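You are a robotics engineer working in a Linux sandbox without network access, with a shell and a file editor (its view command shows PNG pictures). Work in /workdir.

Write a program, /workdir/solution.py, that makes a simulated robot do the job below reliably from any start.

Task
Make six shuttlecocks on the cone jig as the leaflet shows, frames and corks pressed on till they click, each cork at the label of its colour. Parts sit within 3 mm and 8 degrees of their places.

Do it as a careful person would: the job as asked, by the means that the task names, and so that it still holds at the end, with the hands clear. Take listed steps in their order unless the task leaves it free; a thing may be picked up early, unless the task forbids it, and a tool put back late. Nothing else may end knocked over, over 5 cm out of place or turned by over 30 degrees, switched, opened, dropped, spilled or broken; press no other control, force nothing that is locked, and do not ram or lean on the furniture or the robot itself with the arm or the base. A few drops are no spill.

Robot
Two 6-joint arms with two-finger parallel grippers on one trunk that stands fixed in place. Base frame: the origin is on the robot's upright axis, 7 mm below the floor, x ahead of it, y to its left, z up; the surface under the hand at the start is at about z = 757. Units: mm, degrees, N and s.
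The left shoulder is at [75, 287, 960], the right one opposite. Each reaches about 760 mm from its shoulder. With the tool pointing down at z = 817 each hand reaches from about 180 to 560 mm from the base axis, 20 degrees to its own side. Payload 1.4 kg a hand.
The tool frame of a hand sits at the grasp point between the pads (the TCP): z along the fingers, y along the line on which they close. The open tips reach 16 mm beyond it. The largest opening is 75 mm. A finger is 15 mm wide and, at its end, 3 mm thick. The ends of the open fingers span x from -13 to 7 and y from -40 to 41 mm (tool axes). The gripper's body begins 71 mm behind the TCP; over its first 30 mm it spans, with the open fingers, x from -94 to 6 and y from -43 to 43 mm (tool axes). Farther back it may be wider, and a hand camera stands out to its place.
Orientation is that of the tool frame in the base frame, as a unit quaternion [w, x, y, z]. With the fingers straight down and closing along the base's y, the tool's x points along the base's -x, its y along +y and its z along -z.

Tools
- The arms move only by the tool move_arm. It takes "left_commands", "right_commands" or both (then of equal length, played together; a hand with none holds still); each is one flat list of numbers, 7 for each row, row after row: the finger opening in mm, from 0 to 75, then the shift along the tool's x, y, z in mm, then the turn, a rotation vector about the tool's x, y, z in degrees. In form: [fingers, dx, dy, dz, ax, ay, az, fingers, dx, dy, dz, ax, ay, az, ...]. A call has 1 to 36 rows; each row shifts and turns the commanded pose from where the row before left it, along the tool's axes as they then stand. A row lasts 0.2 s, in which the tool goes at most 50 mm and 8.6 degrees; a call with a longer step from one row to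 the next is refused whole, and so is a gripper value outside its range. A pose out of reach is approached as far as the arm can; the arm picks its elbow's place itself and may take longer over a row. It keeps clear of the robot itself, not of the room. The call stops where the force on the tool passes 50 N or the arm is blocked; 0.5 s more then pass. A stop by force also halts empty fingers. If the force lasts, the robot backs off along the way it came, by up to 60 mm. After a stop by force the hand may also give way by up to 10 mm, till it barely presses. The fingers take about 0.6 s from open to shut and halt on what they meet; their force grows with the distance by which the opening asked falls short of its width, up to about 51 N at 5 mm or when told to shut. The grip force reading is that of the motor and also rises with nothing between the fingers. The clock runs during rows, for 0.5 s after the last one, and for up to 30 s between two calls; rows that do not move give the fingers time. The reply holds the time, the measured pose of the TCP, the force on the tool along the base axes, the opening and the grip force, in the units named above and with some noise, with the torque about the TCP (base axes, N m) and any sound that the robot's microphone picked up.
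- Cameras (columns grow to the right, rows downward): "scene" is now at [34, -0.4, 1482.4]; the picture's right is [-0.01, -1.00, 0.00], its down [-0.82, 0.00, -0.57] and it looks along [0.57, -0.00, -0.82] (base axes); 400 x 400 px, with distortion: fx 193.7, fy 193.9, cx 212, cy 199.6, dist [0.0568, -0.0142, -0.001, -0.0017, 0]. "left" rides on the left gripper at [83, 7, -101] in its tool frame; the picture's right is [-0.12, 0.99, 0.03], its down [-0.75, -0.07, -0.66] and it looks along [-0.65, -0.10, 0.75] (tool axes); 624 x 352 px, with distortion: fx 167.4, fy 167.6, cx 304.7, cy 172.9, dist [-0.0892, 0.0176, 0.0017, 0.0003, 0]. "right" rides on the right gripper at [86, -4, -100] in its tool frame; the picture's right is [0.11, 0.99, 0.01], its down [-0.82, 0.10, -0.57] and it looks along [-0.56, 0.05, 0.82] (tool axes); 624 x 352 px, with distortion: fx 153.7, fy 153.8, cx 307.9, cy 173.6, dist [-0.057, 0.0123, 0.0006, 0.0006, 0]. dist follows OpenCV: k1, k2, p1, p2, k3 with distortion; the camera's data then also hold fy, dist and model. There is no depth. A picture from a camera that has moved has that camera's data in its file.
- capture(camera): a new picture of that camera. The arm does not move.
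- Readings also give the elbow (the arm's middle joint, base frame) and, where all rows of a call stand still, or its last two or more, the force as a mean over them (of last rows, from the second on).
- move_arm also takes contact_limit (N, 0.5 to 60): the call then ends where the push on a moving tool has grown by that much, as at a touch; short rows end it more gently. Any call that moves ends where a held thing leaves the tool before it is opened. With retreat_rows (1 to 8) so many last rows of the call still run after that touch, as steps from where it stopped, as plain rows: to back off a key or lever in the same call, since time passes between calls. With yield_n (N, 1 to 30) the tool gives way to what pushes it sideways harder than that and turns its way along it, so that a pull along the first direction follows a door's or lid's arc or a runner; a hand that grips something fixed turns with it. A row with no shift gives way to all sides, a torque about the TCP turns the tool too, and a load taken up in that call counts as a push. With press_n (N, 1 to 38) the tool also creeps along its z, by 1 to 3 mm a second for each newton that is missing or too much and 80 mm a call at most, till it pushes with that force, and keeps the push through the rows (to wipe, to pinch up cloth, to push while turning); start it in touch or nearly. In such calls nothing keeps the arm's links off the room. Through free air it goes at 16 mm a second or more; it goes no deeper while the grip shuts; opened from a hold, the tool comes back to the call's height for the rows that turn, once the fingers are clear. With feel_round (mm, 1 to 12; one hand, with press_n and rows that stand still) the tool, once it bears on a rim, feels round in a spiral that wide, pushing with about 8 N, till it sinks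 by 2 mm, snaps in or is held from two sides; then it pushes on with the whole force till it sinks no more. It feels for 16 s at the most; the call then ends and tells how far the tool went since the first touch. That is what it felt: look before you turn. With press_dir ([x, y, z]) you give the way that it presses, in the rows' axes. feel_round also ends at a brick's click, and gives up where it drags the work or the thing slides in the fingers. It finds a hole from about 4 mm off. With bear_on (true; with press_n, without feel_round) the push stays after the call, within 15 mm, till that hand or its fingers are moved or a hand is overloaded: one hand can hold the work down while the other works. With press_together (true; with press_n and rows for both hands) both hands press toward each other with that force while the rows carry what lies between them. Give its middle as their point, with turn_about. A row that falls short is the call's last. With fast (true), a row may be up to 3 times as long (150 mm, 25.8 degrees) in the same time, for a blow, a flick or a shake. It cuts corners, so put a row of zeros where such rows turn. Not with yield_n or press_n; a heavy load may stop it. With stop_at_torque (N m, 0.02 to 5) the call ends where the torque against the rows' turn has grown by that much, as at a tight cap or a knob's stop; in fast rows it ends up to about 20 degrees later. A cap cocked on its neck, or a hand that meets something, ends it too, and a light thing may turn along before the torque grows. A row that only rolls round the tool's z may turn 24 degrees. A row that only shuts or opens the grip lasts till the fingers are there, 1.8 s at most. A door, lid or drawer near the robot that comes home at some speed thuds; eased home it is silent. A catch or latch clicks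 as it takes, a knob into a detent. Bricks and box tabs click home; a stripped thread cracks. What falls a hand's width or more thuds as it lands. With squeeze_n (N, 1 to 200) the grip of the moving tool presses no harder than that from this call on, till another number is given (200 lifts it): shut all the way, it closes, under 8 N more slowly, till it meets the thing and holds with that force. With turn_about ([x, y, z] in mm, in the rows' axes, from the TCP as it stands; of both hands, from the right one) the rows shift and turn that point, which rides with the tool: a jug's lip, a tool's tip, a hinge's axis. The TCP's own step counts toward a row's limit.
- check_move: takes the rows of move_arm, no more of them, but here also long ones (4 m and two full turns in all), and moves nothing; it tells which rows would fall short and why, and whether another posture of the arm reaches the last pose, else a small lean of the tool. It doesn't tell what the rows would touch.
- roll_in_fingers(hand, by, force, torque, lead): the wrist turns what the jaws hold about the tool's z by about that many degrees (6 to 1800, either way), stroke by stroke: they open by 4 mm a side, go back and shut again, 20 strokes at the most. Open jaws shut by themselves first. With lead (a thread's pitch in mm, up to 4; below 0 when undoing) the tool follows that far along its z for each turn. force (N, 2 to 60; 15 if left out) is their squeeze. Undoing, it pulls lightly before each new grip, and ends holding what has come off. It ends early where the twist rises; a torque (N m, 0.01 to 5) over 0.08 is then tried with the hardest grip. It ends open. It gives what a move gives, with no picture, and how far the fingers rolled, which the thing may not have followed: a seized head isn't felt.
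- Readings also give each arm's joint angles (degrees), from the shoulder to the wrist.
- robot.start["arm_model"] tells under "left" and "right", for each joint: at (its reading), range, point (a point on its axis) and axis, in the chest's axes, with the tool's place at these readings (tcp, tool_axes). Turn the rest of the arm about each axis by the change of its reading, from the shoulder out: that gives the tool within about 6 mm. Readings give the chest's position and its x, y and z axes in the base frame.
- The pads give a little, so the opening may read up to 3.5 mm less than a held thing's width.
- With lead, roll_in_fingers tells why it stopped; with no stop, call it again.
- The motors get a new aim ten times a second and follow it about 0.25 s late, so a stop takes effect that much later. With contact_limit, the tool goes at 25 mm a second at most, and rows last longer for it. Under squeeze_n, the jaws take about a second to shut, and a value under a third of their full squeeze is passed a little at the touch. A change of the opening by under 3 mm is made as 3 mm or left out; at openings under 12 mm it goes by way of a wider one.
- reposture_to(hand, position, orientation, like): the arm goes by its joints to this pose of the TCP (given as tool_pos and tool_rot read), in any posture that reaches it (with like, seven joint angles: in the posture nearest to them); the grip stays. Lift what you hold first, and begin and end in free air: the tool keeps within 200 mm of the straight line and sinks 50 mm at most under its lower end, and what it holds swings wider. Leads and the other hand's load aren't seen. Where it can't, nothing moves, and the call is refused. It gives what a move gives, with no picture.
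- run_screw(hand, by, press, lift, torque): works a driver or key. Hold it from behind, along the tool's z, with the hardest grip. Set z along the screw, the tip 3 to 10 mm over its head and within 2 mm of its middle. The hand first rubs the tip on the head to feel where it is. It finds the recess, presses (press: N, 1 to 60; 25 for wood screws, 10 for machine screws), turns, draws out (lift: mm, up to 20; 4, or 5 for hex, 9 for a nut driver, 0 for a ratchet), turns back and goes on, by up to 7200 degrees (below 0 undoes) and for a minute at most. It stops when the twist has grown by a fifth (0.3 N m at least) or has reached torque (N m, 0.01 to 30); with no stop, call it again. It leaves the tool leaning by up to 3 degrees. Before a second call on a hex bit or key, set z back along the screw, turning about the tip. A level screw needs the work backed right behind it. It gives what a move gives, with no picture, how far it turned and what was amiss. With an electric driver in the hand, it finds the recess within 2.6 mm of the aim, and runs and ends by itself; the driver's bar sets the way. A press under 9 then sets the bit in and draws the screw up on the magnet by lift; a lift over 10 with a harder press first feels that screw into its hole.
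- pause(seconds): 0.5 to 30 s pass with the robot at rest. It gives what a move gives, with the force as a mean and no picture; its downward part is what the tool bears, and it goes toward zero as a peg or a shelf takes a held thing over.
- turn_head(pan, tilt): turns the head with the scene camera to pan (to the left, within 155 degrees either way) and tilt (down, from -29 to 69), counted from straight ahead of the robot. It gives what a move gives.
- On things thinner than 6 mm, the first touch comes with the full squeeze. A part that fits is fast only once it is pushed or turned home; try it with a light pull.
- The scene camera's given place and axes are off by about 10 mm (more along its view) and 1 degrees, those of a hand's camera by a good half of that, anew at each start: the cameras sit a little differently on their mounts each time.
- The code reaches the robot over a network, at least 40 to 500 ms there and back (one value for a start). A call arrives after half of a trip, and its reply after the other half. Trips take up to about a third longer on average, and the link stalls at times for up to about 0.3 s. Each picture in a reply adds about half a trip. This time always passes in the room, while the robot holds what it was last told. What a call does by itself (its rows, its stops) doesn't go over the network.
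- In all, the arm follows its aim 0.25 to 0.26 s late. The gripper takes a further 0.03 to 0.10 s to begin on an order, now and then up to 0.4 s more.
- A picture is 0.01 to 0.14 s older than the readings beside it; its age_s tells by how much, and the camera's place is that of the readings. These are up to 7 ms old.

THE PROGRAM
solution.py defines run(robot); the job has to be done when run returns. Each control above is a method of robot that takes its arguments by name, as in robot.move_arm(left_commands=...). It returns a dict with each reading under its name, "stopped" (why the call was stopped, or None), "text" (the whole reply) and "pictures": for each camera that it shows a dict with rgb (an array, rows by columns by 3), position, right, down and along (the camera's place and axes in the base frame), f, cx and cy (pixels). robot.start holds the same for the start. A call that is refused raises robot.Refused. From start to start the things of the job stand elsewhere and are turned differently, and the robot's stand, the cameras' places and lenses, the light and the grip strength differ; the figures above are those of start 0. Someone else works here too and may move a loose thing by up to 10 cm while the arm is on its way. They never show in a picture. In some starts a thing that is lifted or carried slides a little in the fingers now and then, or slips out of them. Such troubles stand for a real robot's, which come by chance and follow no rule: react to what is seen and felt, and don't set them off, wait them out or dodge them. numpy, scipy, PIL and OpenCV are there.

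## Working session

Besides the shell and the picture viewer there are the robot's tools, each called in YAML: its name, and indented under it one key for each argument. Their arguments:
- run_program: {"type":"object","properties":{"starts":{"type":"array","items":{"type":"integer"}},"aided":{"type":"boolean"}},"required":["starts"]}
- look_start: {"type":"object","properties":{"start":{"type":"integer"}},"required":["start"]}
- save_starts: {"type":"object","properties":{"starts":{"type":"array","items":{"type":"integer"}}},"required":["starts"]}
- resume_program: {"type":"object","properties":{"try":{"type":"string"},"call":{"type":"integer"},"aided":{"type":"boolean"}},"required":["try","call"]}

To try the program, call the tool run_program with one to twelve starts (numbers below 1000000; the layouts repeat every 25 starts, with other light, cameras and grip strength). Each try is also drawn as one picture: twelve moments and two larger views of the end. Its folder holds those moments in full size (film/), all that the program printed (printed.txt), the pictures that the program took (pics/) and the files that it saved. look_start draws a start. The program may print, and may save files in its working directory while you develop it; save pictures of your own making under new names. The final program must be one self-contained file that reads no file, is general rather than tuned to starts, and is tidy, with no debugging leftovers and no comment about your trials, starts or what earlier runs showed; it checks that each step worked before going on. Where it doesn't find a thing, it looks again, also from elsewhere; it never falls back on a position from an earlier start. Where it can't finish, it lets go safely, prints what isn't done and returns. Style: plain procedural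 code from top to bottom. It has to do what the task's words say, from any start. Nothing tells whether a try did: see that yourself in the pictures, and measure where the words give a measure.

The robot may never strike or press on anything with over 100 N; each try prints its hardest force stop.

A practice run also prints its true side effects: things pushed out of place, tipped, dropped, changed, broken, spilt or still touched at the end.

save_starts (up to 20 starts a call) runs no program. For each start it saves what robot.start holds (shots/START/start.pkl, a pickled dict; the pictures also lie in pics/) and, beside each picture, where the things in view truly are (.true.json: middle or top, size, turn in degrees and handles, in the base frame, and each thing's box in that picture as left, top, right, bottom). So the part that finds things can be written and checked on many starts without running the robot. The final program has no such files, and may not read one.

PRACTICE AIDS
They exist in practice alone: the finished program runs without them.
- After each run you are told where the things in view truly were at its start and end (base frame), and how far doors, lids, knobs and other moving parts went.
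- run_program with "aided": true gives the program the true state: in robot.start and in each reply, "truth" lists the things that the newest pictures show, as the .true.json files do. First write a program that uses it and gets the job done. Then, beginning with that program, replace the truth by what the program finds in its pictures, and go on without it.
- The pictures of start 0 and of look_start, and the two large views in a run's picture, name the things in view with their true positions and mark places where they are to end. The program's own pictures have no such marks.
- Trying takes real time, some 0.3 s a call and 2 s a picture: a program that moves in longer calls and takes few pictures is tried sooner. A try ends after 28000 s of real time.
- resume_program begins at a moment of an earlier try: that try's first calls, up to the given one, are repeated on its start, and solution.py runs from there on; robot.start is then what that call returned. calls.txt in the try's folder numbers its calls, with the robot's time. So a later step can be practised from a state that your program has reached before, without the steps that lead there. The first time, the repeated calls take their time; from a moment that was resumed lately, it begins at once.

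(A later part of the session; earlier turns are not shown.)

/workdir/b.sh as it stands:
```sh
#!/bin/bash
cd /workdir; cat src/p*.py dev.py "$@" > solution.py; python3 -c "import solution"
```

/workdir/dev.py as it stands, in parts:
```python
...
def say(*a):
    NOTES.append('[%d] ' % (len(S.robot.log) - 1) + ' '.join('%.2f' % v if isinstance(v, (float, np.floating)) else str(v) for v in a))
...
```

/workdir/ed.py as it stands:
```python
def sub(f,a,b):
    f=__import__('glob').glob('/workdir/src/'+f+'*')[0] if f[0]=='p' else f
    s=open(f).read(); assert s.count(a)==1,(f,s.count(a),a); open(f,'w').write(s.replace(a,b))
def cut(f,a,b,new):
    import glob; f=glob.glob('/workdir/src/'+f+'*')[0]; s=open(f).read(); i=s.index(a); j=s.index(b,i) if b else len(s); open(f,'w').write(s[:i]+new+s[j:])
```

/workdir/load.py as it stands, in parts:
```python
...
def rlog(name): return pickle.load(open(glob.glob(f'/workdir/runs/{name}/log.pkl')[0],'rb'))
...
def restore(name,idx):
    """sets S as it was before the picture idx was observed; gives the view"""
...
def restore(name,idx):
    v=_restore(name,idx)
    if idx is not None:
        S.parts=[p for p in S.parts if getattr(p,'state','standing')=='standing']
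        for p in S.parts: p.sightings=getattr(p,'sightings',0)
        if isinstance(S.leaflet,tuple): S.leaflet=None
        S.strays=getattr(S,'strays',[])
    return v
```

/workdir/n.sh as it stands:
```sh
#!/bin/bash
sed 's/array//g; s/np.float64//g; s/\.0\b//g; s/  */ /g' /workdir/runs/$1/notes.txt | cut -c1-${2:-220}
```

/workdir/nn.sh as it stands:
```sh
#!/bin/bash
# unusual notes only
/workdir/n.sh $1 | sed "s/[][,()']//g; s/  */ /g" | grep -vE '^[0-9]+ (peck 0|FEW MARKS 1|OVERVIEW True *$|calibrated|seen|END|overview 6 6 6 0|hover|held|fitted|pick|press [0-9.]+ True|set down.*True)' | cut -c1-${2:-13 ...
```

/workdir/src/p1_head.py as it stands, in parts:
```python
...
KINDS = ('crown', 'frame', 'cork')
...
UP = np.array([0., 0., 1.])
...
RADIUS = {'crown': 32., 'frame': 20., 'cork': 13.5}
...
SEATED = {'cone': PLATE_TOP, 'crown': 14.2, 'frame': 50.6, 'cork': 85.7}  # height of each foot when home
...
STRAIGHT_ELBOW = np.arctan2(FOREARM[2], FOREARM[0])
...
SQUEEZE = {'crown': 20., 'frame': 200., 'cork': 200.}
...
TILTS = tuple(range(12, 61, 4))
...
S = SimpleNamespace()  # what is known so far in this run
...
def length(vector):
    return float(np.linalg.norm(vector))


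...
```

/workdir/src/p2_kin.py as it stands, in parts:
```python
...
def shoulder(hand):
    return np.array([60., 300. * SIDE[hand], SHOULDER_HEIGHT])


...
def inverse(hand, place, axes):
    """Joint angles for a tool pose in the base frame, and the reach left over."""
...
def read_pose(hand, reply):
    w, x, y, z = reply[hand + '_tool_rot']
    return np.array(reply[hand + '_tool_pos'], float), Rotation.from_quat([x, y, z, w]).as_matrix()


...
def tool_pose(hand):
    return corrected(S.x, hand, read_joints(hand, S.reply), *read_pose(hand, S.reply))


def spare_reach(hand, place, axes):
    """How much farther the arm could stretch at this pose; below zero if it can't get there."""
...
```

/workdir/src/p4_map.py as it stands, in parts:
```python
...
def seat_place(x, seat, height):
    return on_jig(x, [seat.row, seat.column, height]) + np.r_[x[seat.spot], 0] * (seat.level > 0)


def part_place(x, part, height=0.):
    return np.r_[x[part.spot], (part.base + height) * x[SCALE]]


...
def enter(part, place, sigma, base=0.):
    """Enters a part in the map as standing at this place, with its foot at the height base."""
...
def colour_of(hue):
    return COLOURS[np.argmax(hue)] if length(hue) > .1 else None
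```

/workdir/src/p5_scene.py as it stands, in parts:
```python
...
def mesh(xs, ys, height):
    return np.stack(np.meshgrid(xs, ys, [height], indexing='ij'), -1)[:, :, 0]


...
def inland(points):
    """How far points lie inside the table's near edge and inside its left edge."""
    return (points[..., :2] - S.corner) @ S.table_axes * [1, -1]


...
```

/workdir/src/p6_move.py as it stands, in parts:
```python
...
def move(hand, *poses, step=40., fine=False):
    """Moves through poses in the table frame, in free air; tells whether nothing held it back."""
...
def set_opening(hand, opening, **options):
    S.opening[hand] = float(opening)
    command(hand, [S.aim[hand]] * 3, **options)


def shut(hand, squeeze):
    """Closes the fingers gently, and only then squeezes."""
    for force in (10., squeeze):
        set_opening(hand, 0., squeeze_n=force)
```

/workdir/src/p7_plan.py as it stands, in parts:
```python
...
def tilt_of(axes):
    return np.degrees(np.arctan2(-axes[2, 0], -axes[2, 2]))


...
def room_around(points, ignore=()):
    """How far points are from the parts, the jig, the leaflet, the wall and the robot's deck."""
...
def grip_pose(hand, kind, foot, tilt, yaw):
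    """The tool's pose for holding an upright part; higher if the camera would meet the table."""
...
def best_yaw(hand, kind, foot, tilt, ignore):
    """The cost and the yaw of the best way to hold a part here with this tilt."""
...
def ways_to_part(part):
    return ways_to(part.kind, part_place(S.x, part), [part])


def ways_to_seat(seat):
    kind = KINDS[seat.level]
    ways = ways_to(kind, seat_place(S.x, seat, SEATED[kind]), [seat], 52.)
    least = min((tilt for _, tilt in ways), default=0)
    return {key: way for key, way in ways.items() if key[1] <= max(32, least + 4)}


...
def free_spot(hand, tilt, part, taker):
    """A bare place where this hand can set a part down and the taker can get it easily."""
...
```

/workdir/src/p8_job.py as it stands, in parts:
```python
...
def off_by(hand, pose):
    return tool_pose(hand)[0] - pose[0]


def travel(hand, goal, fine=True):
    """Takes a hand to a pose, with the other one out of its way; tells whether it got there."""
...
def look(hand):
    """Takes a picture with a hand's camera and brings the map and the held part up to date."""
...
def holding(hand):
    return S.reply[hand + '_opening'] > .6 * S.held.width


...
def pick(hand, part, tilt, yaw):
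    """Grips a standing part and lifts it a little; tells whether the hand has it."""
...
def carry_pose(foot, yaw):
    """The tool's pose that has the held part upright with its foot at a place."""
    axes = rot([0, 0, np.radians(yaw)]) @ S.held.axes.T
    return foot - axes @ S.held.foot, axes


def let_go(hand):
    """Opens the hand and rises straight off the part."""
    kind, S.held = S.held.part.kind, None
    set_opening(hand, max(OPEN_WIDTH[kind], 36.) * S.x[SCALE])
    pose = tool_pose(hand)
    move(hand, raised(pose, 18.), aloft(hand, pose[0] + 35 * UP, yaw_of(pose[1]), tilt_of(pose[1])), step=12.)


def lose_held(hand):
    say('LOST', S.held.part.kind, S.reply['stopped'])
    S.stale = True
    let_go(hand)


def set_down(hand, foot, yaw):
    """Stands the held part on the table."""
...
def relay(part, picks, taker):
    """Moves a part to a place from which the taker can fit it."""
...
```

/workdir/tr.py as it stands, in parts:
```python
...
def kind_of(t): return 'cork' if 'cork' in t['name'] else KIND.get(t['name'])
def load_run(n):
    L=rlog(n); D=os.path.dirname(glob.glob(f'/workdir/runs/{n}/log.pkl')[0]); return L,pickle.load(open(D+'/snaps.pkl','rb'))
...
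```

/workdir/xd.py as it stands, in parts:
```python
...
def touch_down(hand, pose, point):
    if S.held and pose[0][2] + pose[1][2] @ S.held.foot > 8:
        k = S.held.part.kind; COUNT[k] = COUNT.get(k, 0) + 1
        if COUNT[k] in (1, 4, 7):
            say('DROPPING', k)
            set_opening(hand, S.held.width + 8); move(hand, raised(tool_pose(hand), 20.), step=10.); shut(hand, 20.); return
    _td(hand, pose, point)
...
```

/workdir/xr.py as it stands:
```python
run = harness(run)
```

```bash
cd /workdir && cat > t68.py <<'E'
exec(open('load.py').read())
np.set_printoptions(precision=1)
R=[]
for D in sorted(glob.glob('runs/0*/notes.txt')):
    n=D.split('/')[1]
    if int(n[:3])<20 or n in('023_start133','023_start146','023_start147'): continue
    L=rlog(n)
    for i,(nm,kw,d) in enumerate(L):
        if kw.get('squeeze_n')==10. and i+1<len(L) and L[i+1][0]=='move_arm' and L[i-1][0]=='move_arm':
            h='left' if 'left_commands' in kw else 'right'; w=d[h+'_opening']
            dp=np.array(L[i+1][2][h+'_tool_pos'])-L[i-1][2][h+'_tool_pos']; q,sp=inverse(h,*read_pose(h,d)); R.append((sp,length(dp),abs(L[i-1][2][h+'_contact_force'][0]),w,tilt_of(read_pose(h,d)[1]),np.degrees(q[2])))
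R=np.array(R)
for a,b in zip([0,5,8,11,14,18,24,32,50,100,300],[5,8,11,14,18,24,32,50,100,300,999]):
    r=R[(R[:,0]>=a)&(R[:,0]<b)]
    if len(r): print(a,b,len(r),'drift',np.percentile(r[:,1],[50,90,100]),'F',np.percentile(r[:,2],[50,90]),'tilts',np.percentile(r[:,4],[10,50,90]),'elbow',np.percentile(r[:,5],[50,100]))
E
python3 t68.py
```

```text
0 5 1 drift [0.6 0.6 0.6] F [4.5 4.5] tilts [38.6 38.6 38.6] elbow [26.7 26.7]
5 8 3 drift [5.  7.2 7.7] F [3.1 9.3] tilts [27.5 30.7 49.8] elbow [32.7 33. ]
8 11 2 drift [1.3 1.8 1.9] F [4.7 7.7] tilts [28.2 39.9 51.7] elbow [36.5 37. ]
11 14 6 drift [2.9 3.6 3.6] F [2.6 7.6] tilts [26.3 55.3 57.3] elbow [39.1 40.3]
14 18 17 drift [1.  2.6 3.9] F [ 3.4 12.2] tilts [26.2 34.9 47.1] elbow [43.2 44. ]
18 24 34 drift [0.8 2.7 8.3] F [3.  9.2] tilts [14.3 31.  38.9] elbow [46.8 48.7]
24 32 69 drift [0.8 2.3 4.7] F [1.8 7. ] tilts [14.2 26.7 41.2] elbow [51.9 54.2]
32 50 116 drift [0.7 2.1 5. ] F [1.8 7.5] tilts [14.3 22.6 34.4] elbow [58.  64.3]
50 100 182 drift [0.6 1.7 6.7] F [1.2 3.7] tilts [10.7 14.6 30.7] elbow [77.3 86.3]
100 300 566 drift [0.5 1.2 4.1] F [0.8 2.3] tilts [11.  15.3 31.2] elbow [116.2 144.2]
300 999 36 drift [0.4 1.1 1.4] F [0.6 1.8] tilts [13.4 14.9 34.1] elbow [149.6 157.7]
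```

```bash
cd /workdir && cat > t69.py <<'E'
exec(open('/workdir/tr.py').read().split("if __name__")[0])
out=[]
for D in sorted(glob.glob('runs/0*/notes.txt')):
    n=D.split('/')[1]
    if int(n[:3])<20 or n in('023_start133','023_start146','023_start147') or n[:3]=='022': continue
    L=rlog(n)
    for i,(nm,kw,d) in enumerate(L):
        if kw.get('squeeze_n')==10. and i+2<len(L) and L[i+2][0]=='capture' and L[i-1][0]=='move_arm':
            h='left' if 'left_commands' in kw else 'right'; w=d[h+'_opening']; k='frame' if w<15 else 'cork' if w<33 else 'crown'
            z=[L[j][2][h+'_tool_pos'][2] for j in (i-1,i,i+1)]
            if abs(z[1]-z[0])>1.7 and w>5:
                p=np.array(d[h+'_tool_pos']); j=next(j for j in range(i,0,-1) if L[j][0]=='capture')
                t=[min([t for t in L[m][2]['truth'] if kind_of(t)==k],key=lambda t:length(t['centre']-p)) for m in (j,i+2)]
                out.append('%s d1 %.1f d2 %.1f lift %.0f'%(k[:2],z[1]-z[0],z[2]-z[1],t[1]['centre'][2]-t[0]['centre'][2]))
print(' | '.join(sorted(out)))
E
python3 t69.py
```

```text
co d1 3.0 d2 -0.1 lift 0 | cr d1 -1.8 d2 -0.3 lift 1 | cr d1 -2.1 d2 1.4 lift 1 | cr d1 -2.3 d2 0.0 lift 0 | cr d1 -2.4 d2 1.3 lift 2 | cr d1 1.7 d2 0.0 lift 0 | cr d1 1.9 d2 0.0 lift 0 | cr d1 1.9 d2 0.0 lift 0 | cr d1 1.9 d2 0.3 lift 0 | cr d1 2.1 d2 0.0 lift 0 | cr d1 2.1 d2 0.8 lift 0 | cr d1 2.2 d2 0.0 lift 1 | cr d1 2.2 d2 0.0 lift 1 | cr d1 2.3 d2 -0.5 lift 1 | cr d1 2.4 d2 -0.1 lift 0 | cr d1 2.4 d2 -0.4 lift 1 | cr d1 2.4 d2 -0.4 lift 1 | cr d1 2.5 d2 0.0 lift 1 | cr d1 2.8 d2 -0.5 lift 2 | cr d1 3.3 d2 -0.1 lift 0 | cr d1 3.5 d2 -0.1 lift 0 | cr d1 3.5 d2 0.0 lift 0 | cr d1 4.4 d2 -2.7 lift 0 | cr d1 4.8 d2 2.3 lift 2 | fr d1 2.9 d2 -0.7 lift 2
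```

```bash
cd /workdir && cat > t70.py <<'E'
exec(open('/workdir/tr.py').read().split("if __name__")[0])
for n in sys.argv[1:]:
    L,SN=load_run(n); restore(n,[i for i in sorted(SN) if i>26][0]); out=[]
    for seat in S.seats[:3]:
        for seat.level,k in enumerate(KINDS):
            w=ways_to_seat(seat); h,t=min(w,key=w.get); out.append('%s%d/%.0f'%(h[0],t,spare_reach(h,*grip_pose(h,k,seat_place(S.x,seat,SEATED[k]),t,w[h,t][1]))))
        seat.level=0; out.append('|')
    for p in S.parts:
        w=ways_to_part(p)
        if not w: out.append(p.kind[:2]+':none'); continue
        h,t=min(w,key=w.get); sp=spare_reach(h,*grip_pose(h,p.kind,part_place(S.x,p),t,w[h,t][1]))
        if sp<32 or t>32 or t<12: out.append('%s%d/%.0f'%(p.kind[:2],t,sp))
    print(n[-3:],*out)
E
R="026_start205 024_start166 026_start209 026_start201 026_start215 026_start200"; python3 t70.py $R; cat > e11.py <<'E'
from ed import sub, cut
sub('p2',"""    if np.any(np.abs(np.degrees(q)) > [140, 113, 158, 84, 80, 110]):
        return -100.
    return min(spare, 64 * max(q[2] - STRAIGHT_ELBOW, 0) ** 2)""","""    if np.any(np.abs(q) > JOINT_LIMITS):
        return -100.
    return min(spare, 64 * max(q[2] - STRAIGHT_ELBOW, 0) ** 2, 4 + 200 * (JOINT_LIMITS[2] - q[2]))""")
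sub('p2','How much farther the arm could stretch at this pose;','How much farther the arm could stretch or fold at this pose;')
sub('p1',"STIFFNESS =","JOINT_LIMITS = np.radians([140, 113, 156, 84, 80, 110])\nSTIFFNESS =")
sub('p7',"            best = min(best, (cost + .7 * max(16 - room, 0) + .5 * max(16 - spare, 0), yaw))\n","""            cost += .7 * max(16 - room, 0) + .25 * max(26 - spare, 0) + .7 * max(12 - spare, 0)
            best = min(best, (cost, yaw))
""")
sub('p7',"""        for tilt in TILTS:
            if tilt <= most_tilt and distance < 520 + 4.5 * tilt:""","""        for tilt in range(12 if distance > 230 else 0, most_tilt + 1, 4):
            if distance < 520 + 4.5 * tilt:""")
sub('p7',"most_tilt=90.)","most_tilt)")
sub('p7',"part_place(S.x, part), [part])\n\n\ndef ways_to_seat","part_place(S.x, part), [part], 60)\n\n\ndef ways_to_seat")
sub('p7',"[seat], 52.)","[seat], 52)")
sub('p1',"TILTS = tuple(range(12, 61, 4))\n","RELAY_COST = 8.  # of setting a part down on the way, in the units of best_yaw\n")
cut('p7',"def suits(","def choose",'''def direct_ways(picks, drops):
    """The costs of the grips that serve for taking and for fitting, unless two grips do much better."""
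    costs = {key: picks[key][0] + drops[key][0] for key in picks if key in drops}
    return {key: cost for key, cost in costs.items()
            if cost < min(picks.values())[0] + 2 * min(drops.values())[0] + RELAY_COST}


def suits(part, seat):
    return part.kind != 'cork' or colour_of(part.hue) == colour_of(S.label_hues[seat.column])


''')
cut('p6',"def shut(",None,'''def shut(hand, squeeze):
    """Closes the fingers gently, and only then squeezes; gives the pose at which they took hold."""
    set_opening(hand, 0., squeeze_n=10.)
    pose = tool_pose(hand)
    set_opening(hand, 0., squeeze_n=squeeze)
    return pose


''')
sub('p8',"""    place, axes = tool_pose(hand)
    if around:
        shut(hand, SQUEEZE[kind])
""","""    place, axes = shut(hand, SQUEEZE[kind]) if around else tool_pose(hand)
""")
E
python3 e11.py; python3 t70.py $R
```

```text
205 l32/22 l36/32 l36/33 | l40/23 r40/20 r40/21 | r28/15 r32/25 r32/25 | cr56/6 co36/12 fr20/22
205 l32/22 l36/32 l36/33 | r40/27 r40/20 r40/21 | r32/33 r32/25 r32/25 | cr60/19 co36/12Traceback (most recent call last):
  File "/workdir/t70.py", line 9, in <module>
    w=ways_to_part(p)
  File "/workdir/src/p7_plan.py", line 116, in ways_to_part
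    return ways_to(part.kind, part_place(S.x, part), [part])
                              ~~~~~~~~~~^^^^^^^^^^^
  File "/workdir/src/p4_map.py", line 84, in part_place
    return np.r_[x[part.spot], (part.base + height) * x[SCALE]]
                                ^^^^^^^^^
AttributeError: 'types.SimpleNamespace' object has no attribute 'base'
Traceback (most recent call last):
  File "/workdir/t70.py", line 9, in <module>
    w=ways_to_part(p)
  File "/workdir/src/p7_plan.py", line 117, in ways_to_part
    return ways_to(part.kind, part_place(S.x, part), [part], 60)
                              ~~~~~~~~~~^^^^^^^^^^^
  File "/workdir/src/p4_map.py", line 84, in part_place
    return np.r_[x[part.spot], (part.base + height) * x[SCALE]]
                                ^^^^^^^^^
AttributeError: 'types.SimpleNamespace' object has no attribute 'base'
```

```bash
cd /workdir && sed -i "s/for p in S.parts: p.sightings=getattr(p,'sightings',0)/for p in S.parts: p.sightings=getattr(p,'sightings',0); p.base=getattr(p,'base',0); p.relays=getattr(p,'relays',0)/" load.py && cat > e12.py <<'E'
from ed import sub, cut
cut('p7',"def direct_ways(","def suits",'''def direct_ways(part, picks, drops):
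    """The costs of the grips that serve for taking and for fitting, unless two grips do much better."""
    costs = {key: picks[key][0] + drops[key][0] for key in picks if key in drops}
    return {key: cost for key, cost in costs.items()
            if part.relays or cost < min(picks.values())[0] + 2 * min(drops.values())[0] + RELAY_COST}


''')
sub('p7',"""            direct = [picks[i][key][0] + drops[j][key][0] for key in picks[i] if key in drops[j]]
            costs[i, j] = min(direct + [60. if picks[i] else 300.]) + 100 * (parts[i].failures + seats[j].failures)
""","""            costs[i, j] = min(direct_ways(parts[i], picks[i], drops[j]).values(), default=60. if picks[i] else 300.)
            costs[i, j] += 100 * (parts[i].failures + seats[j].failures)
""")
sub('p4',"hue=np.zeros(3), failures=0)","hue=np.zeros(3), failures=0, relays=0)")
cut('p7',"def free_spot(","def off_wall",'''def free_spots(part, grip, next_grip):
    """Bare places and yaws, best first, to set a part down with one hand and tilt for another to take."""
    grid = mesh(np.arange(260, 620, 20), np.arange(-420, 361, 20), 0.)
    grid = grid[inland(grid).min(-1) > RADIUS[part.kind] + 35]
    room = room_around(grid + 5 * UP, [part]) - RADIUS[part.kind]
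    awkward = sum(np.maximum(np.abs(np.linalg.norm((grid - shoulder(hand))[:, :2], axis=1) - 400) - 70, 0)
                  for hand, _ in (grip, next_grip))
    costs = awkward / 8 + np.maximum(60 - room, 0) / 4 + np.linalg.norm(grid[:, :2] - S.x[part.spot], axis=1) / 60
    options = []
    for index in [index for index in np.argsort(costs) if room[index] > 15][:120]:
        if len(options) > 2 and costs[index] > min(options)[0]:
            break
        (cost, yaw), (next_cost, _) = (best_yaw(hand, part.kind, grid[index], tilt, [part])
                                       for hand, tilt in (grip, next_grip))
        if cost + next_cost < np.inf:
            options.append((costs[index] + cost + next_cost, index, yaw))
    return [(grid[index], yaw) for _, index, yaw in sorted(options)[:3]]


''')
cut('p8',"def set_down(","def home_pose",'''def set_down(hand, spots):
    """Stands the held part on the table, at the first of these places where it gets down."""
    part = S.held.part
    for foot, yaw in spots:
        if holding(hand) and travel(hand, carry_pose(foot + 25 * UP, yaw)) and holding(hand):
            look(hand)
            move(hand, carry_pose(foot + 9 * UP, yaw), step=10., fine=True)
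            touch_down(hand, carry_pose(foot - UP, yaw), S.held.foot)
            say('  lowered', off_by(hand, carry_pose(foot, yaw)))
            if off_by(hand, carry_pose(foot, yaw))[2] < 8:
                break
    if not holding(hand):
        return lose_held(hand)
    place, axes = tool_pose(hand)
    enter(part, place + axes @ S.held.foot, 3.)
    let_go(hand)
    look(hand)
    S.stale = S.stale or part.misses > 0
    say('set down', foot, not part.misses)


''')
sub('p8',"""        set_down(hand, *(free_spot(hand, tilt_of(tool_pose(hand)[1]), part, hand) or (part_place(S.x, part), yaw)))
""","""        grip = hand, tilt_of(S.held.axes.T)
        set_down(hand, free_spots(part, grip, grip) + [(part_place(S.x, part), yaw)])
""")
cut('p8',"def relay(","def in_doubt",'''def relay(part, picks, next_grip):
    """Moves a part to a place where it can be taken with another hand or tilt."""
    part.failures += part.relays > 1
    for hand, tilt in sorted(picks, key=picks.get)[:4]:
        spots = free_spots(part, (hand, tilt), next_grip) or free_spots(part, (hand, tilt), (next_grip[0], 24))
        if spots:
            if pick(hand, part, tilt, picks[hand, tilt][1]):
                part.relays += 1
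                set_down(hand, spots)
            return
    part.failures += 1


''')
sub('p8',"    direct = {key: picks[key][0] + drops[key][0] for key in picks if key in drops}\n","    direct = direct_ways(part, picks, drops)\n")
sub('p8',"relay(part, picks, min(drops, key=drops.get)[0])","relay(part, picks, min(drops, key=drops.get))")
sub('p8',"relay(nearest, ways_to_part(nearest), min(drops, key=drops.get)[0])","relay(nearest, ways_to_part(nearest), min(drops, key=drops.get))")
E
python3 e12.py; sed -i 's/(peck 0|FEW/(peck 0|lowered|FEW/' nn.sh; ./b.sh xr.py; python3 t70.py 026_start205 024_start166 026_start209 026_start201 026_start215 026_start200 026_start207 026_start210
```

```text
205 l32/22 l36/32 l36/33 | r40/27 r40/20 r40/21 | r32/33 r32/25 r32/25 | cr60/19 co36/12
166 l28/37 l28/28 l28/29 | l32/22 l36/31 l36/32 | r24/24 r28/32 r28/33 | co16/32 cr60/18 co36/26 cr24/30 fr16/30
209 l20/43 l20/33 l20/34 | r24/42 r24/32 r24/33 | r12/41 r16/48 r16/48 | co0/21 cr36/24 co20/31 fr12/31
201 l16/39 l20/44 l20/44 | l24/41 l24/29 l24/29 | r16/30 r20/35 r20/36 | co4/27 cr32/29
215 l24/35 l28/41 l28/42 | l32/35 l32/24 l32/25 | r32/24 r36/31 r36/32 | co24/28 fr40/22
200 l12/45 l12/33 l12/34 | l20/41 l20/30 l20/31 | r20/41 r20/32 r20/32 | cr48/14 co16/26 co16/26 co8/61 fr32/18
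207 l16/32 l20/39 l20/40 | l24/37 l24/28 l24/28 | r28/32 r28/23 r28/24 | cr48/27 cr24/25
210 l24/25 l28/32 l28/32 | r32/34 r32/24 r32/24 | r20/31 r24/37 r24/38 | cr36/18 cr40/19 cr32/26
```

run_program:
  starts: [230,234,235,216,218,219,223,208,211,217,224,226]
  aided: true

```text
start 230: the program ran to its end; ended at 1437 s after 548 calls; force stops 0; side effects: none; picture: runs/027_start230/film.png
truly, at the start (base frame, mm): feather crown middle [367.0, -40.0, 760.0], turned 16.0 degrees; feather crown middle [417.0, 110.0, 760.0], turned -27.0 degrees; feather crown middle [592.0, 178.0, 760.0], turned -2.0 degrees; feather crown middle [508.0, -177.0, 760.0], turned 94.0 degrees; feather crown middle [550.0, 278.0, 760.0], turned 84.0 degrees; feather crown middle [760.0, 312.0, 760.0], turned 137.0 degrees; nylon frame middle [497.0, 337.0, 760.0], turned 165.0 degrees; green-striped cork middle [478.0, -323.0, 752.0], turned -140.0 degrees; nylon frame middle [397.0, -342.0, 760.0], turned 10.0 degrees; green-striped cork middle [360.0, -280.0, 752.0], turned 12.0 degrees; nylon frame middle [433.0, -141.0, 760.0], turned -20.0 degrees; blue-striped cork middle [426.0, -420.0, 752.0], turned -13.0 degrees; nylon frame middle [407.0, -268.0, 760.0], turned -102.0 degrees; blue-striped cork middle [672.0, -420.0, 752.0], turned 64.0 degrees; nylon frame middle [593.0, -227.0, 760.0], turned -34.0 degrees; red-striped cork middle [480.0, -474.0, 752.0], turned -112.0 degrees
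truly, at the end (base frame, mm): feather crown middle [611.0, 86.0, 774.0], turned 44.0 degrees; feather crown middle [604.0, -92.0, 774.0], turned -57.0 degrees; feather crown middle [524.0, 1.0, 774.0], turned -20.0 degrees; feather crown middle [520.0, -88.0, 774.0], turned 102.0 degrees; feather crown middle [527.0, 89.0, 774.0], turned 61.0 degrees; feather crown middle [608.0, -4.0, 774.0], turned 72.0 degrees; nylon frame middle [527.0, 89.0, 807.0], turned 137.0 degrees; green-striped cork middle [527.0, 89.0, 832.0], turned -73.0 degrees; nylon frame middle [520.0, -88.0, 807.0], turned 42.0 degrees; green-striped cork middle [611.0, 86.0, 832.0], turned 75.0 degrees; nylon frame middle [611.0, 86.0, 807.0], turned 9.0 degrees; blue-striped cork middle [524.0, 1.0, 832.0], turned 37.0 degrees; nylon frame middle [608.0, -4.0, 807.0], turned -79.0 degrees; blue-striped cork middle [608.0, -4.0, 832.0], turned 104.0 degrees; nylon frame middle [524.0, 1.0, 807.0], turned -10.0 degrees; red-striped cork middle [520.0, -88.0, 832.0], turned -65.0 degrees

start 234: the program ran to its end; ended at 1218 s after 532 calls; force stops 0; side effects: none; picture: runs/027_start234/film.png
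truly, at the start (base frame, mm): feather crown middle [290.0, -154.0, 770.0], turned 32.0 degrees; feather crown middle [353.0, 319.0, 770.0], turned 171.0 degrees; feather crown middle [556.0, 183.0, 770.0], turned 94.0 degrees; feather crown middle [467.0, 324.0, 770.0], turned -31.0 degrees; feather crown middle [450.0, -303.0, 770.0], turned 142.0 degrees; feather crown middle [669.0, 317.0, 770.0], turned -117.0 degrees; nylon frame middle [272.0, -34.0, 770.0], turned -68.0 degrees; green-striped cork middle [574.0, -368.0, 762.0], turned -45.0 degrees; nylon frame middle [326.0, 228.0, 770.0], turned 121.0 degrees; green-striped cork middle [516.0, -332.0, 762.0], turned -109.0 degrees; nylon frame middle [430.0, -159.0, 770.0], turned -88.0 degrees; blue-striped cork middle [578.0, -414.0, 762.0], turned 37.0 degrees; nylon frame middle [441.0, 242.0, 770.0], turned -4.0 degrees; blue-striped cork middle [326.0, -356.0, 762.0], turned 96.0 degrees; nylon frame middle [551.0, -187.0, 770.0], turned -109.0 degrees; red-striped cork middle [238.0, -350.0, 762.0], turned 136.0 degrees
truly, at the end (base frame, mm): feather crown middle [424.0, -85.0, 783.0], turned 29.0 degrees; feather crown middle [529.0, 82.0, 783.0], turned 149.0 degrees; feather crown middle [435.0, 3.0, 783.0], turned 69.0 degrees; feather crown middle [445.0, 92.0, 783.0], turned -62.0 degrees; feather crown middle [509.0, -96.0, 783.0], turned 166.0 degrees; feather crown middle [518.0, -7.0, 783.0], turned -154.0 degrees; nylon frame middle [518.0, -7.0, 817.0], turned -87.0 degrees; green-striped cork middle [529.0, 82.0, 842.0], turned 44.0 degrees; nylon frame middle [529.0, 82.0, 817.0], turned 112.0 degrees; green-striped cork middle [445.0, 92.0, 842.0], turned -60.0 degrees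; nylon frame middle [509.0, -96.0, 817.0], turned -84.0 degrees; blue-striped cork middle [518.0, -7.0, 842.0], turned 126.0 degrees; nylon frame middle [445.0, 92.0, 817.0], turned -23.0 degrees; blue-striped cork middle [435.0, 3.0, 842.0], turned 147.0 degrees; nylon frame middle [424.0, -85.0, 817.0], turned -91.0 degrees; red-striped cork middle [424.0, -85.0, 842.0], turned -119.0 degrees

start 235: the program ran to its end; ended at 1121 s after 522 calls; force stops 0; side effects: none; picture: runs/027_start235/film.png
truly, at the start (base frame, mm): feather crown middle [342.0, 79.0, 769.0], turned -45.0 degrees; feather crown middle [697.0, -304.0, 769.0], turned -63.0 degrees; feather crown middle [537.0, 240.0, 769.0], turned 14.0 degrees; feather crown middle [642.0, 209.0, 769.0], turned 118.0 degrees; feather crown middle [671.0, -177.0, 769.0], turned 27.0 degrees; feather crown middle [363.0, 214.0, 769.0], turned 56.0 degrees; nylon frame middle [306.0, -156.0, 769.0], turned -113.0 degrees; green-striped cork middle [540.0, -363.0, 760.0], turned 23.0 degrees; nylon frame middle [370.0, -195.0, 769.0], turned -13.0 degrees; green-striped cork middle [313.0, -384.0, 760.0], turned 24.0 degrees; nylon frame middle [467.0, -189.0, 769.0], turned -78.0 degrees; blue-striped cork middle [444.0, -410.0, 760.0], turned 52.0 degrees; nylon frame middle [493.0, -278.0, 769.0], turned -45.0 degrees; blue-striped cork middle [602.0, -393.0, 760.0], turned 175.0 degrees; nylon frame middle [323.0, -62.0, 769.0], turned -133.0 degrees; red-striped cork middle [384.0, -362.0, 760.0], turned 38.0 degrees
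truly, at the end (base frame, mm): feather crown middle [465.0, -88.0, 784.0], turned -71.0 degrees; feather crown middle [558.0, -95.0, 784.0], turned -45.0 degrees; feather crown middle [473.0, 10.0, 784.0], turned -16.0 degrees; feather crown middle [573.0, 101.0, 784.0], turned 105.0 degrees; feather crown middle [565.0, 3.0, 784.0], turned 50.0 degrees; feather crown middle [481.0, 109.0, 784.0], turned 51.0 degrees; nylon frame middle [473.0, 10.0, 821.0], turned -83.0 degrees; green-striped cork middle [481.0, 109.0, 848.0], turned 107.0 degrees; nylon frame middle [565.0, 3.0, 821.0], turned 15.0 degrees; green-striped cork middle [573.0, 101.0, 848.0], turned 119.0 degrees; nylon frame middle [465.0, -88.0, 821.0], turned -70.0 degrees; blue-striped cork middle [473.0, 10.0, 848.0], turned 104.0 degrees; nylon frame middle [558.0, -95.0, 821.0], turned -25.0 degrees; blue-striped cork middle [565.0, 3.0, 848.0], turned -144.0 degrees; nylon frame middle [481.0, 109.0, 821.0], turned -101.0 degrees; red-striped cork middle [558.0, -95.0, 848.0], turned 72.0 degrees

start 216: the program ran to its end; ended at 1248 s after 567 calls; force stops 0; side effects: none; picture: runs/027_start216/film.png
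truly, at the start (base frame, mm): feather crown middle [596.0, 364.0, 765.0], turned -52.0 degrees; feather crown middle [373.0, 318.0, 765.0], turned -57.0 degrees; feather crown middle [380.0, 12.0, 765.0], turned 149.0 degrees; feather crown middle [396.0, -279.0, 765.0], turned 107.0 degrees; feather crown middle [615.0, 262.0, 765.0], turned 79.0 degrees; feather crown middle [760.0, 268.0, 765.0], turned 128.0 degrees; nylon frame middle [369.0, -117.0, 765.0], turned -78.0 degrees; green-striped cork middle [439.0, -376.0, 756.0], turned -108.0 degrees; nylon frame middle [498.0, 226.0, 765.0], turned 24.0 degrees; green-striped cork middle [326.0, -451.0, 756.0], turned 6.0 degrees; nylon frame middle [565.0, -170.0, 765.0], turned -86.0 degrees; blue-striped cork middle [671.0, -347.0, 756.0], turned 4.0 degrees; nylon frame middle [509.0, -181.0, 765.0], turned -27.0 degrees; blue-striped cork middle [554.0, -466.0, 756.0], turned 159.0 degrees; nylon frame middle [479.0, -264.0, 765.0], turned -73.0 degrees; red-striped cork middle [326.0, -277.0, 756.0], turned -173.0 degrees
truly, at the end (base frame, mm): feather crown middle [583.0, 13.0, 779.0], turned -83.0 degrees; feather crown middle [501.0, 111.0, 779.0], turned -82.0 degrees; feather crown middle [490.0, -74.0, 779.0], turned 130.0 degrees; feather crown middle [577.0, -80.0, 779.0], turned 127.0 degrees; feather crown middle [588.0, 105.0, 779.0], turned 63.0 degrees; feather crown middle [496.0, 18.0, 779.0], turned 83.0 degrees; nylon frame middle [588.0, 105.0, 814.0], turned -42.0 degrees; green-striped cork middle [588.0, 105.0, 840.0], turned -23.0 degrees; nylon frame middle [501.0, 111.0, 814.0], turned 11.0 degrees; green-striped cork middle [501.0, 111.0, 840.0], turned 106.0 degrees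; nylon frame middle [577.0, -80.0, 814.0], turned -78.0 degrees; blue-striped cork middle [583.0, 13.0, 840.0], turned 39.0 degrees; nylon frame middle [583.0, 13.0, 814.0], turned -11.0 degrees; blue-striped cork middle [496.0, 18.0, 840.0], turned -146.0 degrees; nylon frame middle [490.0, -74.0, 814.0], turned -51.0 degrees; red-striped cork middle [490.0, -74.0, 840.0], turned -151.0 degrees

start 218: the program ran to its end; ended at 1900 s after 717 calls; force stops 2, the hardest at 50 N; side effects: none; picture: runs/027_start218/film.png
truly, at the start (base frame, mm): feather crown middle [592.0, -169.0, 777.0], turned -169.0 degrees; feather crown middle [495.0, 383.0, 777.0], turned -54.0 degrees; feather crown middle [367.0, -147.0, 777.0], turned -129.0 degrees; feather crown middle [563.0, 267.0, 777.0], turned 132.0 degrees; feather crown middle [687.0, 84.0, 777.0], turned 169.0 degrees; feather crown middle [697.0, 333.0, 777.0], turned -10.0 degrees; nylon frame middle [363.0, 229.0, 778.0], turned 165.0 degrees; green-striped cork middle [663.0, -190.0, 768.0], turned -20.0 degrees; nylon frame middle [380.0, -239.0, 778.0], turned -108.0 degrees; green-striped cork middle [424.0, -410.0, 768.0], turned 40.0 degrees; nylon frame middle [334.0, -10.0, 778.0], turned -106.0 degrees; blue-striped cork middle [475.0, -323.0, 768.0], turned -3.0 degrees; nylon frame middle [459.0, -120.0, 778.0], turned -34.0 degrees; blue-striped cork middle [332.0, -282.0, 768.0], turned -38.0 degrees; nylon frame middle [360.0, 76.0, 778.0], turned -19.0 degrees; red-striped cork middle [391.0, -311.0, 768.0], turned 119.0 degrees
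truly, at the end (base frame, mm): feather crown middle [585.0, -48.0, 793.0], turned -154.0 degrees; feather crown middle [504.0, 165.0, 793.0], turned -75.0 degrees; feather crown middle [601.0, 158.0, 793.0], turned -90.0 degrees; feather crown middle [496.0, 63.0, 793.0], turned 104.0 degrees; feather crown middle [593.0, 55.0, 793.0], turned 168.0 degrees; feather crown middle [489.0, -41.0, 793.0], turned -50.0 degrees; nylon frame middle [504.0, 165.0, 832.0], turned 161.0 degrees; green-striped cork middle [601.0, 158.0, 861.0], turned 45.0 degrees; nylon frame middle [585.0, -48.0, 832.0], turned -91.0 degrees; green-striped cork middle [504.0, 165.0, 861.0], turned 133.0 degrees; nylon frame middle [601.0, 158.0, 832.0], turned -72.0 degrees; blue-striped cork middle [593.0, 55.0, 861.0], turned 66.0 degrees; nylon frame middle [593.0, 55.0, 832.0], turned -11.0 degrees; blue-striped cork middle [496.0, 63.0, 861.0], turned 28.0 degrees; nylon frame middle [496.0, 63.0, 832.0], turned -13.0 degrees; red-striped cork middle [489.0, -41.0, 861.0], turned 153.0 degrees

start 219: the program ran to its end; ended at 1396 s after 592 calls; force stops 0; side effects: none; picture: runs/027_start219/film.png
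truly, at the start (base frame, mm): feather crown middle [347.0, 135.0, 781.0], turned 136.0 degrees; feather crown middle [286.0, 444.0, 781.0], turned 16.0 degrees; feather crown middle [447.0, 326.0, 781.0], turned 13.0 degrees; feather crown middle [335.0, 275.0, 781.0], turned 157.0 degrees; feather crown middle [565.0, 335.0, 781.0], turned 17.0 degrees; feather crown middle [646.0, 428.0, 781.0], turned -127.0 degrees; nylon frame middle [377.0, -87.0, 781.0], turned -57.0 degrees; green-striped cork middle [754.0, -156.0, 772.0], turned 155.0 degrees; nylon frame middle [356.0, -148.0, 781.0], turned 163.0 degrees; green-striped cork middle [578.0, -229.0, 772.0], turned -69.0 degrees; nylon frame middle [459.0, -83.0, 781.0], turned 137.0 degrees; blue-striped cork middle [491.0, -339.0, 772.0], turned 150.0 degrees; nylon frame middle [434.0, -179.0, 781.0], turned -98.0 degrees; blue-striped cork middle [728.0, -223.0, 772.0], turned -44.0 degrees; nylon frame middle [535.0, -80.0, 781.0], turned -157.0 degrees; red-striped cork middle [410.0, -249.0, 772.0], turned 157.0 degrees
truly, at the end (base frame, mm): feather crown middle [543.0, 220.0, 796.0], turned 159.0 degrees; feather crown middle [458.0, 110.0, 796.0], turned -10.0 degrees; feather crown middle [552.0, 120.0, 796.0], turned -18.0 degrees; feather crown middle [467.0, 11.0, 796.0], turned 133.0 degrees; feather crown middle [448.0, 210.0, 796.0], turned 0.0 degrees; feather crown middle [562.0, 21.0, 796.0], turned -166.0 degrees; nylon frame middle [543.0, 220.0, 834.0], turned -17.0 degrees; green-striped cork middle [448.0, 210.0, 862.0], turned -135.0 degrees; nylon frame middle [552.0, 120.0, 834.0], turned -160.0 degrees; green-striped cork middle [543.0, 220.0, 862.0], turned 14.0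 degrees; nylon frame middle [458.0, 110.0, 834.0], turned 155.0 degrees; blue-striped cork middle [552.0, 120.0, 862.0], turned -131.0 degrees; nylon frame middle [562.0, 21.0, 834.0], turned -82.0 degrees; blue-striped cork middle [458.0, 110.0, 862.0], turned 8.0 degrees; nylon frame middle [467.0, 11.0, 834.0], turned -144.0 degrees; red-striped cork middle [562.0, 21.0, 862.0], turned -177.0 degrees

start 223: the program ran to its end; ended at 1466 s after 600 calls; force stops 0; side effects: none; picture: runs/027_start223/film.png
truly, at the start (base frame, mm): feather crown middle [724.0, -52.0, 764.0], turned -44.0 degrees; feather crown middle [287.0, 431.0, 764.0], turned 154.0 degrees; feather crown middle [560.0, -196.0, 764.0], turned 118.0 degrees; feather crown middle [510.0, -82.0, 764.0], turned -80.0 degrees; feather crown middle [496.0, 318.0, 764.0], turned -39.0 degrees; feather crown middle [500.0, 424.0, 764.0], turned 55.0 degrees; nylon frame middle [435.0, -97.0, 764.0], turned -29.0 degrees; green-striped cork middle [693.0, -326.0, 756.0], turned 50.0 degrees; nylon frame middle [348.0, -124.0, 764.0], turned -21.0 degrees; green-striped cork middle [476.0, -206.0, 756.0], turned 11.0 degrees; nylon frame middle [289.0, 314.0, 764.0], turned -73.0 degrees; blue-striped cork middle [656.0, -266.0, 756.0], turned -76.0 degrees; nylon frame middle [357.0, 140.0, 764.0], turned -176.0 degrees; blue-striped cork middle [541.0, -287.0, 756.0], turned -73.0 degrees; nylon frame middle [573.0, -123.0, 764.0], turned -159.0 degrees; red-striped cork middle [720.0, -196.0, 756.0], turned -152.0 degrees
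truly, at the end (base frame, mm): feather crown middle [478.0, 104.0, 779.0], turned -25.0 degrees; feather crown middle [469.0, 200.0, 779.0], turned 124.0 degrees; feather crown middle [485.0, 8.0, 779.0], turned 141.0 degrees; feather crown middle [575.0, 16.0, 779.0], turned -62.0 degrees; feather crown middle [560.0, 206.0, 779.0], turned -55.0 degrees; feather crown middle [567.0, 111.0, 779.0], turned 15.0 degrees; nylon frame middle [575.0, 16.0, 815.0], turned -12.0 degrees; green-striped cork middle [469.0, 200.0, 842.0], turned 121.0 degrees; nylon frame middle [567.0, 111.0, 815.0], turned 17.0 degrees; green-striped cork middle [560.0, 206.0, 842.0], turned 83.0 degrees; nylon frame middle [478.0, 104.0, 815.0], turned -102.0 degrees; blue-striped cork middle [478.0, 104.0, 842.0], turned -35.0 degrees; nylon frame middle [560.0, 206.0, 815.0], turned -157.0 degrees; blue-striped cork middle [567.0, 111.0, 842.0], turned 2.0 degrees; nylon frame middle [485.0, 8.0, 815.0], turned -143.0 degrees; red-striped cork middle [575.0, 16.0, 842.0], turned -97.0 degrees

start 208: the program ran to its end; ended at 1316 s after 537 calls; force stops 0; side effects: none; picture: runs/027_start208/film.png
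truly, at the start (base frame, mm): feather crown middle [444.0, -273.0, 778.0], turned -176.0 degrees; feather crown middle [405.0, 347.0, 778.0], turned -39.0 degrees; feather crown middle [328.0, 69.0, 778.0], turned 41.0 degrees; feather crown middle [540.0, 309.0, 778.0], turned -31.0 degrees; feather crown middle [647.0, 186.0, 778.0], turned 149.0 degrees; feather crown middle [409.0, 212.0, 778.0], turned -91.0 degrees; nylon frame middle [303.0, -225.0, 778.0], turned -99.0 degrees; green-striped cork middle [283.0, -295.0, 769.0], turned -158.0 degrees; nylon frame middle [368.0, -292.0, 778.0], turned -16.0 degrees; green-striped cork middle [321.0, -545.0, 769.0], turned 9.0 degrees; nylon frame middle [332.0, -168.0, 778.0], turned -102.0 degrees; blue-striped cork middle [380.0, -436.0, 769.0], turned 17.0 degrees; nylon frame middle [334.0, -59.0, 778.0], turned -71.0 degrees; blue-striped cork middle [290.0, -424.0, 769.0], turned -49.0 degrees; nylon frame middle [613.0, -296.0, 778.0], turned -163.0 degrees; red-striped cork middle [418.0, -361.0, 769.0], turned 123.0 degrees
truly, at the end (base frame, mm): feather crown middle [527.0, -125.0, 793.0], turned -159.0 degrees; feather crown middle [457.0, 87.0, 793.0], turned -56.0 degrees; feather crown middle [433.0, -114.0, 793.0], turned 2.0 degrees; feather crown middle [445.0, -13.0, 793.0], turned -70.0 degrees; feather crown middle [540.0, -25.0, 793.0], turned 127.0 degrees; feather crown middle [551.0, 75.0, 793.0], turned -89.0 degrees; nylon frame middle [433.0, -114.0, 832.0], turned -89.0 degrees; green-striped cork middle [551.0, 75.0, 860.0], turned -107.0 degrees; nylon frame middle [445.0, -13.0, 832.0], turned 20.0 degrees; green-striped cork middle [457.0, 87.0, 860.0], turned 98.0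 degrees; nylon frame middle [551.0, 75.0, 832.0], turned -66.0 degrees; blue-striped cork middle [540.0, -25.0, 860.0], turned 72.0 degrees; nylon frame middle [457.0, 87.0, 832.0], turned -46.0 degrees; blue-striped cork middle [445.0, -13.0, 860.0], turned 32.0 degrees; nylon frame middle [540.0, -25.0, 832.0], turned -132.0 degrees; red-striped cork middle [527.0, -125.0, 860.0], turned 154.0 degrees

start 211: the program ran to its end; ended at 1350 s after 621 calls; force stops 0; side effects: none; picture: runs/027_start211/film.png
truly, at the start (base frame, mm): feather crown middle [530.0, -193.0, 762.0], turned -136.0 degrees; feather crown middle [585.0, 270.0, 762.0], turned -133.0 degrees; feather crown middle [610.0, -181.0, 762.0], turned -167.0 degrees; feather crown middle [423.0, 412.0, 762.0], turned -5.0 degrees; feather crown middle [440.0, 335.0, 762.0], turned -145.0 degrees; feather crown middle [595.0, 390.0, 762.0], turned -135.0 degrees; nylon frame middle [341.0, -72.0, 762.0], turned -58.0 degrees; green-striped cork middle [577.0, -297.0, 754.0], turned -179.0 degrees; nylon frame middle [382.0, -209.0, 762.0], turned 42.0 degrees; green-striped cork middle [461.0, -279.0, 754.0], turned -100.0 degrees; nylon frame middle [586.0, -100.0, 762.0], turned -52.0 degrees; blue-striped cork middle [389.0, -384.0, 754.0], turned -170.0 degrees; nylon frame middle [448.0, -148.0, 762.0], turned 63.0 degrees; blue-striped cork middle [518.0, -384.0, 754.0], turned 137.0 degrees; nylon frame middle [352.0, 318.0, 762.0], turned -177.0 degrees; red-striped cork middle [664.0, -367.0, 754.0], turned 156.0 degrees
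truly, at the end (base frame, mm): feather crown middle [477.0, -15.0, 776.0], turned -114.0 degrees; feather crown middle [468.0, 170.0, 776.0], turned -133.0 degrees; feather crown middle [564.0, -11.0, 776.0], turned -149.0 degrees; feather crown middle [474.0, 77.0, 776.0], turned -51.0 degrees; feather crown middle [556.0, 174.0, 776.0], turned -168.0 degrees; feather crown middle [559.0, 82.0, 776.0], turned -172.0 degrees; nylon frame middle [556.0, 174.0, 811.0], turned -19.0 degrees; green-striped cork middle [556.0, 174.0, 837.0], turned -101.0 degrees; nylon frame middle [477.0, -15.0, 811.0], turned 55.0 degrees; green-striped cork middle [468.0, 170.0, 837.0], turned -22.0 degrees; nylon frame middle [564.0, -11.0, 811.0], turned -44.0 degrees; blue-striped cork middle [559.0, 82.0, 837.0], turned -83.0 degrees; nylon frame middle [559.0, 82.0, 811.0], turned 86.0 degrees; blue-striped cork middle [474.0, 77.0, 837.0], turned -167.0 degrees; nylon frame middle [474.0, 77.0, 811.0], turned 148.0 degrees; red-striped cork middle [564.0, -11.0, 837.0], turned -167.0 degrees

start 217: the program ran to its end; ended at 1337 s after 548 calls; force stops 0; side effects: none; picture: runs/027_start217/film.png
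truly, at the start (base frame, mm): feather crown middle [584.0, 373.0, 779.0], turned -56.0 degrees; feather crown middle [409.0, 388.0, 779.0], turned -66.0 degrees; feather crown middle [497.0, -238.0, 779.0], turned -157.0 degrees; feather crown middle [554.0, 250.0, 779.0], turned -106.0 degrees; feather crown middle [687.0, 306.0, 779.0], turned 106.0 degrees; feather crown middle [418.0, 255.0, 779.0], turned -143.0 degrees; nylon frame middle [362.0, -110.0, 779.0], turned 101.0 degrees; green-striped cork middle [522.0, -353.0, 770.0], turned -113.0 degrees; nylon frame middle [390.0, 91.0, 779.0], turned -65.0 degrees; green-striped cork middle [587.0, -361.0, 770.0], turned -25.0 degrees; nylon frame middle [494.0, -156.0, 779.0], turned -93.0 degrees; blue-striped cork middle [427.0, -295.0, 770.0], turned -10.0 degrees; nylon frame middle [417.0, -214.0, 779.0], turned -32.0 degrees; blue-striped cork middle [316.0, -157.0, 770.0], turned 78.0 degrees; nylon frame middle [643.0, -207.0, 779.0], turned 123.0 degrees; red-striped cork middle [481.0, -329.0, 770.0], turned 136.0 degrees
truly, at the end (base frame, mm): feather crown middle [615.0, 143.0, 795.0], turned -79.0 degrees; feather crown middle [497.0, -52.0, 795.0], turned -118.0 degrees; feather crown middle [593.0, -61.0, 795.0], turned -130.0 degrees; feather crown middle [518.0, 154.0, 795.0], turned -122.0 degrees; feather crown middle [605.0, 40.0, 795.0], turned 79.0 degrees; feather crown middle [508.0, 51.0, 795.0], turned -163.0 degrees; nylon frame middle [615.0, 143.0, 834.0], turned 141.0 degrees; green-striped cork middle [615.0, 143.0, 863.0], turned -30.0 degrees; nylon frame middle [518.0, 154.0, 834.0], turned -63.0 degrees; green-striped cork middle [518.0, 154.0, 863.0], turned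 60.0 degrees; nylon frame middle [508.0, 51.0, 834.0], turned -71.0 degrees; blue-striped cork middle [508.0, 51.0, 863.0], turned 28.0 degrees; nylon frame middle [605.0, 40.0, 834.0], turned -3.0 degrees; blue-striped cork middle [605.0, 40.0, 863.0], turned 114.0 degrees; nylon frame middle [593.0, -61.0, 834.0], turned 137.0 degrees; red-striped cork middle [593.0, -61.0, 863.0], turned 165.0 degrees

start 224: the program ran to its end; ended at 1120 s after 482 calls; force stops 1, the hardest at 50 N; side effects: none; picture: runs/027_start224/film.png
truly, at the start (base frame, mm): feather crown middle [359.0, -142.0, 773.0], turned 139.0 degrees; feather crown middle [468.0, 278.0, 773.0], turned -25.0 degrees; feather crown middle [259.0, 128.0, 773.0], turned 86.0 degrees; feather crown middle [355.0, 321.0, 773.0], turned -89.0 degrees; feather crown middle [252.0, 360.0, 773.0], turned 161.0 degrees; feather crown middle [672.0, 328.0, 773.0], turned 46.0 degrees; nylon frame middle [282.0, -80.0, 773.0], turned -91.0 degrees; green-striped cork middle [254.0, -236.0, 765.0], turned -144.0 degrees; nylon frame middle [329.0, -263.0, 773.0], turned 122.0 degrees; green-striped cork middle [380.0, -401.0, 765.0], turned -131.0 degrees; nylon frame middle [274.0, 246.0, 773.0], turned -76.0 degrees; blue-striped cork middle [450.0, -269.0, 765.0], turned -63.0 degrees; nylon frame middle [427.0, -144.0, 773.0], turned 106.0 degrees; blue-striped cork middle [383.0, -259.0, 765.0], turned 7.0 degrees; nylon frame middle [560.0, -104.0, 773.0], turned 113.0 degrees; red-striped cork middle [281.0, -426.0, 765.0], turned 179.0 degrees
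truly, at the end (base frame, mm): feather crown middle [484.0, -46.0, 788.0], turned 145.0 degrees; feather crown middle [392.0, 46.0, 788.0], turned -68.0 degrees; feather crown middle [482.0, 49.0, 788.0], turned 103.0 degrees; feather crown middle [389.0, 142.0, 788.0], turned -124.0 degrees; feather crown middle [479.0, 145.0, 788.0], turned 125.0 degrees; feather crown middle [393.0, -49.0, 788.0], turned -1.0 degrees; nylon frame middle [389.0, 142.0, 824.0], turned -57.0 degrees; green-striped cork middle [479.0, 145.0, 850.0], turned -95.0 degrees; nylon frame middle [392.0, 46.0, 824.0], turned 160.0 degrees; green-striped cork middle [389.0, 142.0, 850.0], turned -60.0 degrees; nylon frame middle [479.0, 145.0, 824.0], turned -83.0 degrees; blue-striped cork middle [392.0, 46.0, 850.0], turned -21.0 degrees; nylon frame middle [484.0, -46.0, 824.0], turned 114.0 degrees; blue-striped cork middle [482.0, 49.0, 850.0], turned 40.0 degrees; nylon frame middle [482.0, 49.0, 824.0], turned 131.0 degrees; red-striped cork middle [484.0, -46.0, 850.0], turned -88.0 degrees

start 226: the program ran to its end; ended at 1194 s after 508 calls; force stops 0; side effects: none; picture: runs/027_start226/film.png
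truly, at the start (base frame, mm): feather crown middle [300.0, 345.0, 779.0], turned 119.0 degrees; feather crown middle [477.0, 264.0, 779.0], turned 166.0 degrees; feather crown middle [292.0, 19.0, 779.0], turned 93.0 degrees; feather crown middle [310.0, 159.0, 779.0], turned -140.0 degrees; feather crown middle [642.0, 282.0, 779.0], turned 90.0 degrees; feather crown middle [363.0, -150.0, 779.0], turned -139.0 degrees; nylon frame middle [302.0, -74.0, 779.0], turned 78.0 degrees; green-striped cork middle [475.0, -333.0, 770.0], turned -84.0 degrees; nylon frame middle [304.0, -193.0, 779.0], turned -144.0 degrees; green-striped cork middle [318.0, -309.0, 770.0], turned 26.0 degrees; nylon frame middle [360.0, -249.0, 779.0], turned 80.0 degrees; blue-striped cork middle [413.0, -369.0, 770.0], turned -174.0 degrees; nylon frame middle [594.0, 376.0, 779.0], turned 82.0 degrees; blue-striped cork middle [354.0, -456.0, 770.0], turned -18.0 degrees; nylon frame middle [438.0, -144.0, 779.0], turned 6.0 degrees; red-striped cork middle [540.0, -399.0, 770.0], turned -39.0 degrees
truly, at the end (base frame, mm): feather crown middle [428.0, 39.0, 794.0], turned 84.0 degrees; feather crown middle [530.0, 130.0, 794.0], turned 152.0 degrees; feather crown middle [513.0, -68.0, 794.0], turned 67.0 degrees; feather crown middle [436.0, 138.0, 794.0], turned -129.0 degrees; feather crown middle [521.0, 31.0, 794.0], turned 72.0 degrees; feather crown middle [419.0, -60.0, 794.0], turned -131.0 degrees; nylon frame middle [436.0, 138.0, 832.0], turned 112.0 degrees; green-striped cork middle [436.0, 138.0, 859.0], turned 5.0 degrees; nylon frame middle [530.0, 130.0, 832.0], turned -98.0 degrees; green-striped cork middle [530.0, 130.0, 859.0], turned 116.0 degrees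; nylon frame middle [428.0, 39.0, 832.0], turned 116.0 degrees; blue-striped cork middle [521.0, 31.0, 859.0], turned -128.0 degrees; nylon frame middle [521.0, 31.0, 832.0], turned 59.0 degrees; blue-striped cork middle [428.0, 39.0, 859.0], turned 52.0 degrees; nylon frame middle [419.0, -60.0, 832.0], turned 18.0 degrees; red-striped cork middle [513.0, -68.0, 859.0], turned 0.0 degrees
```

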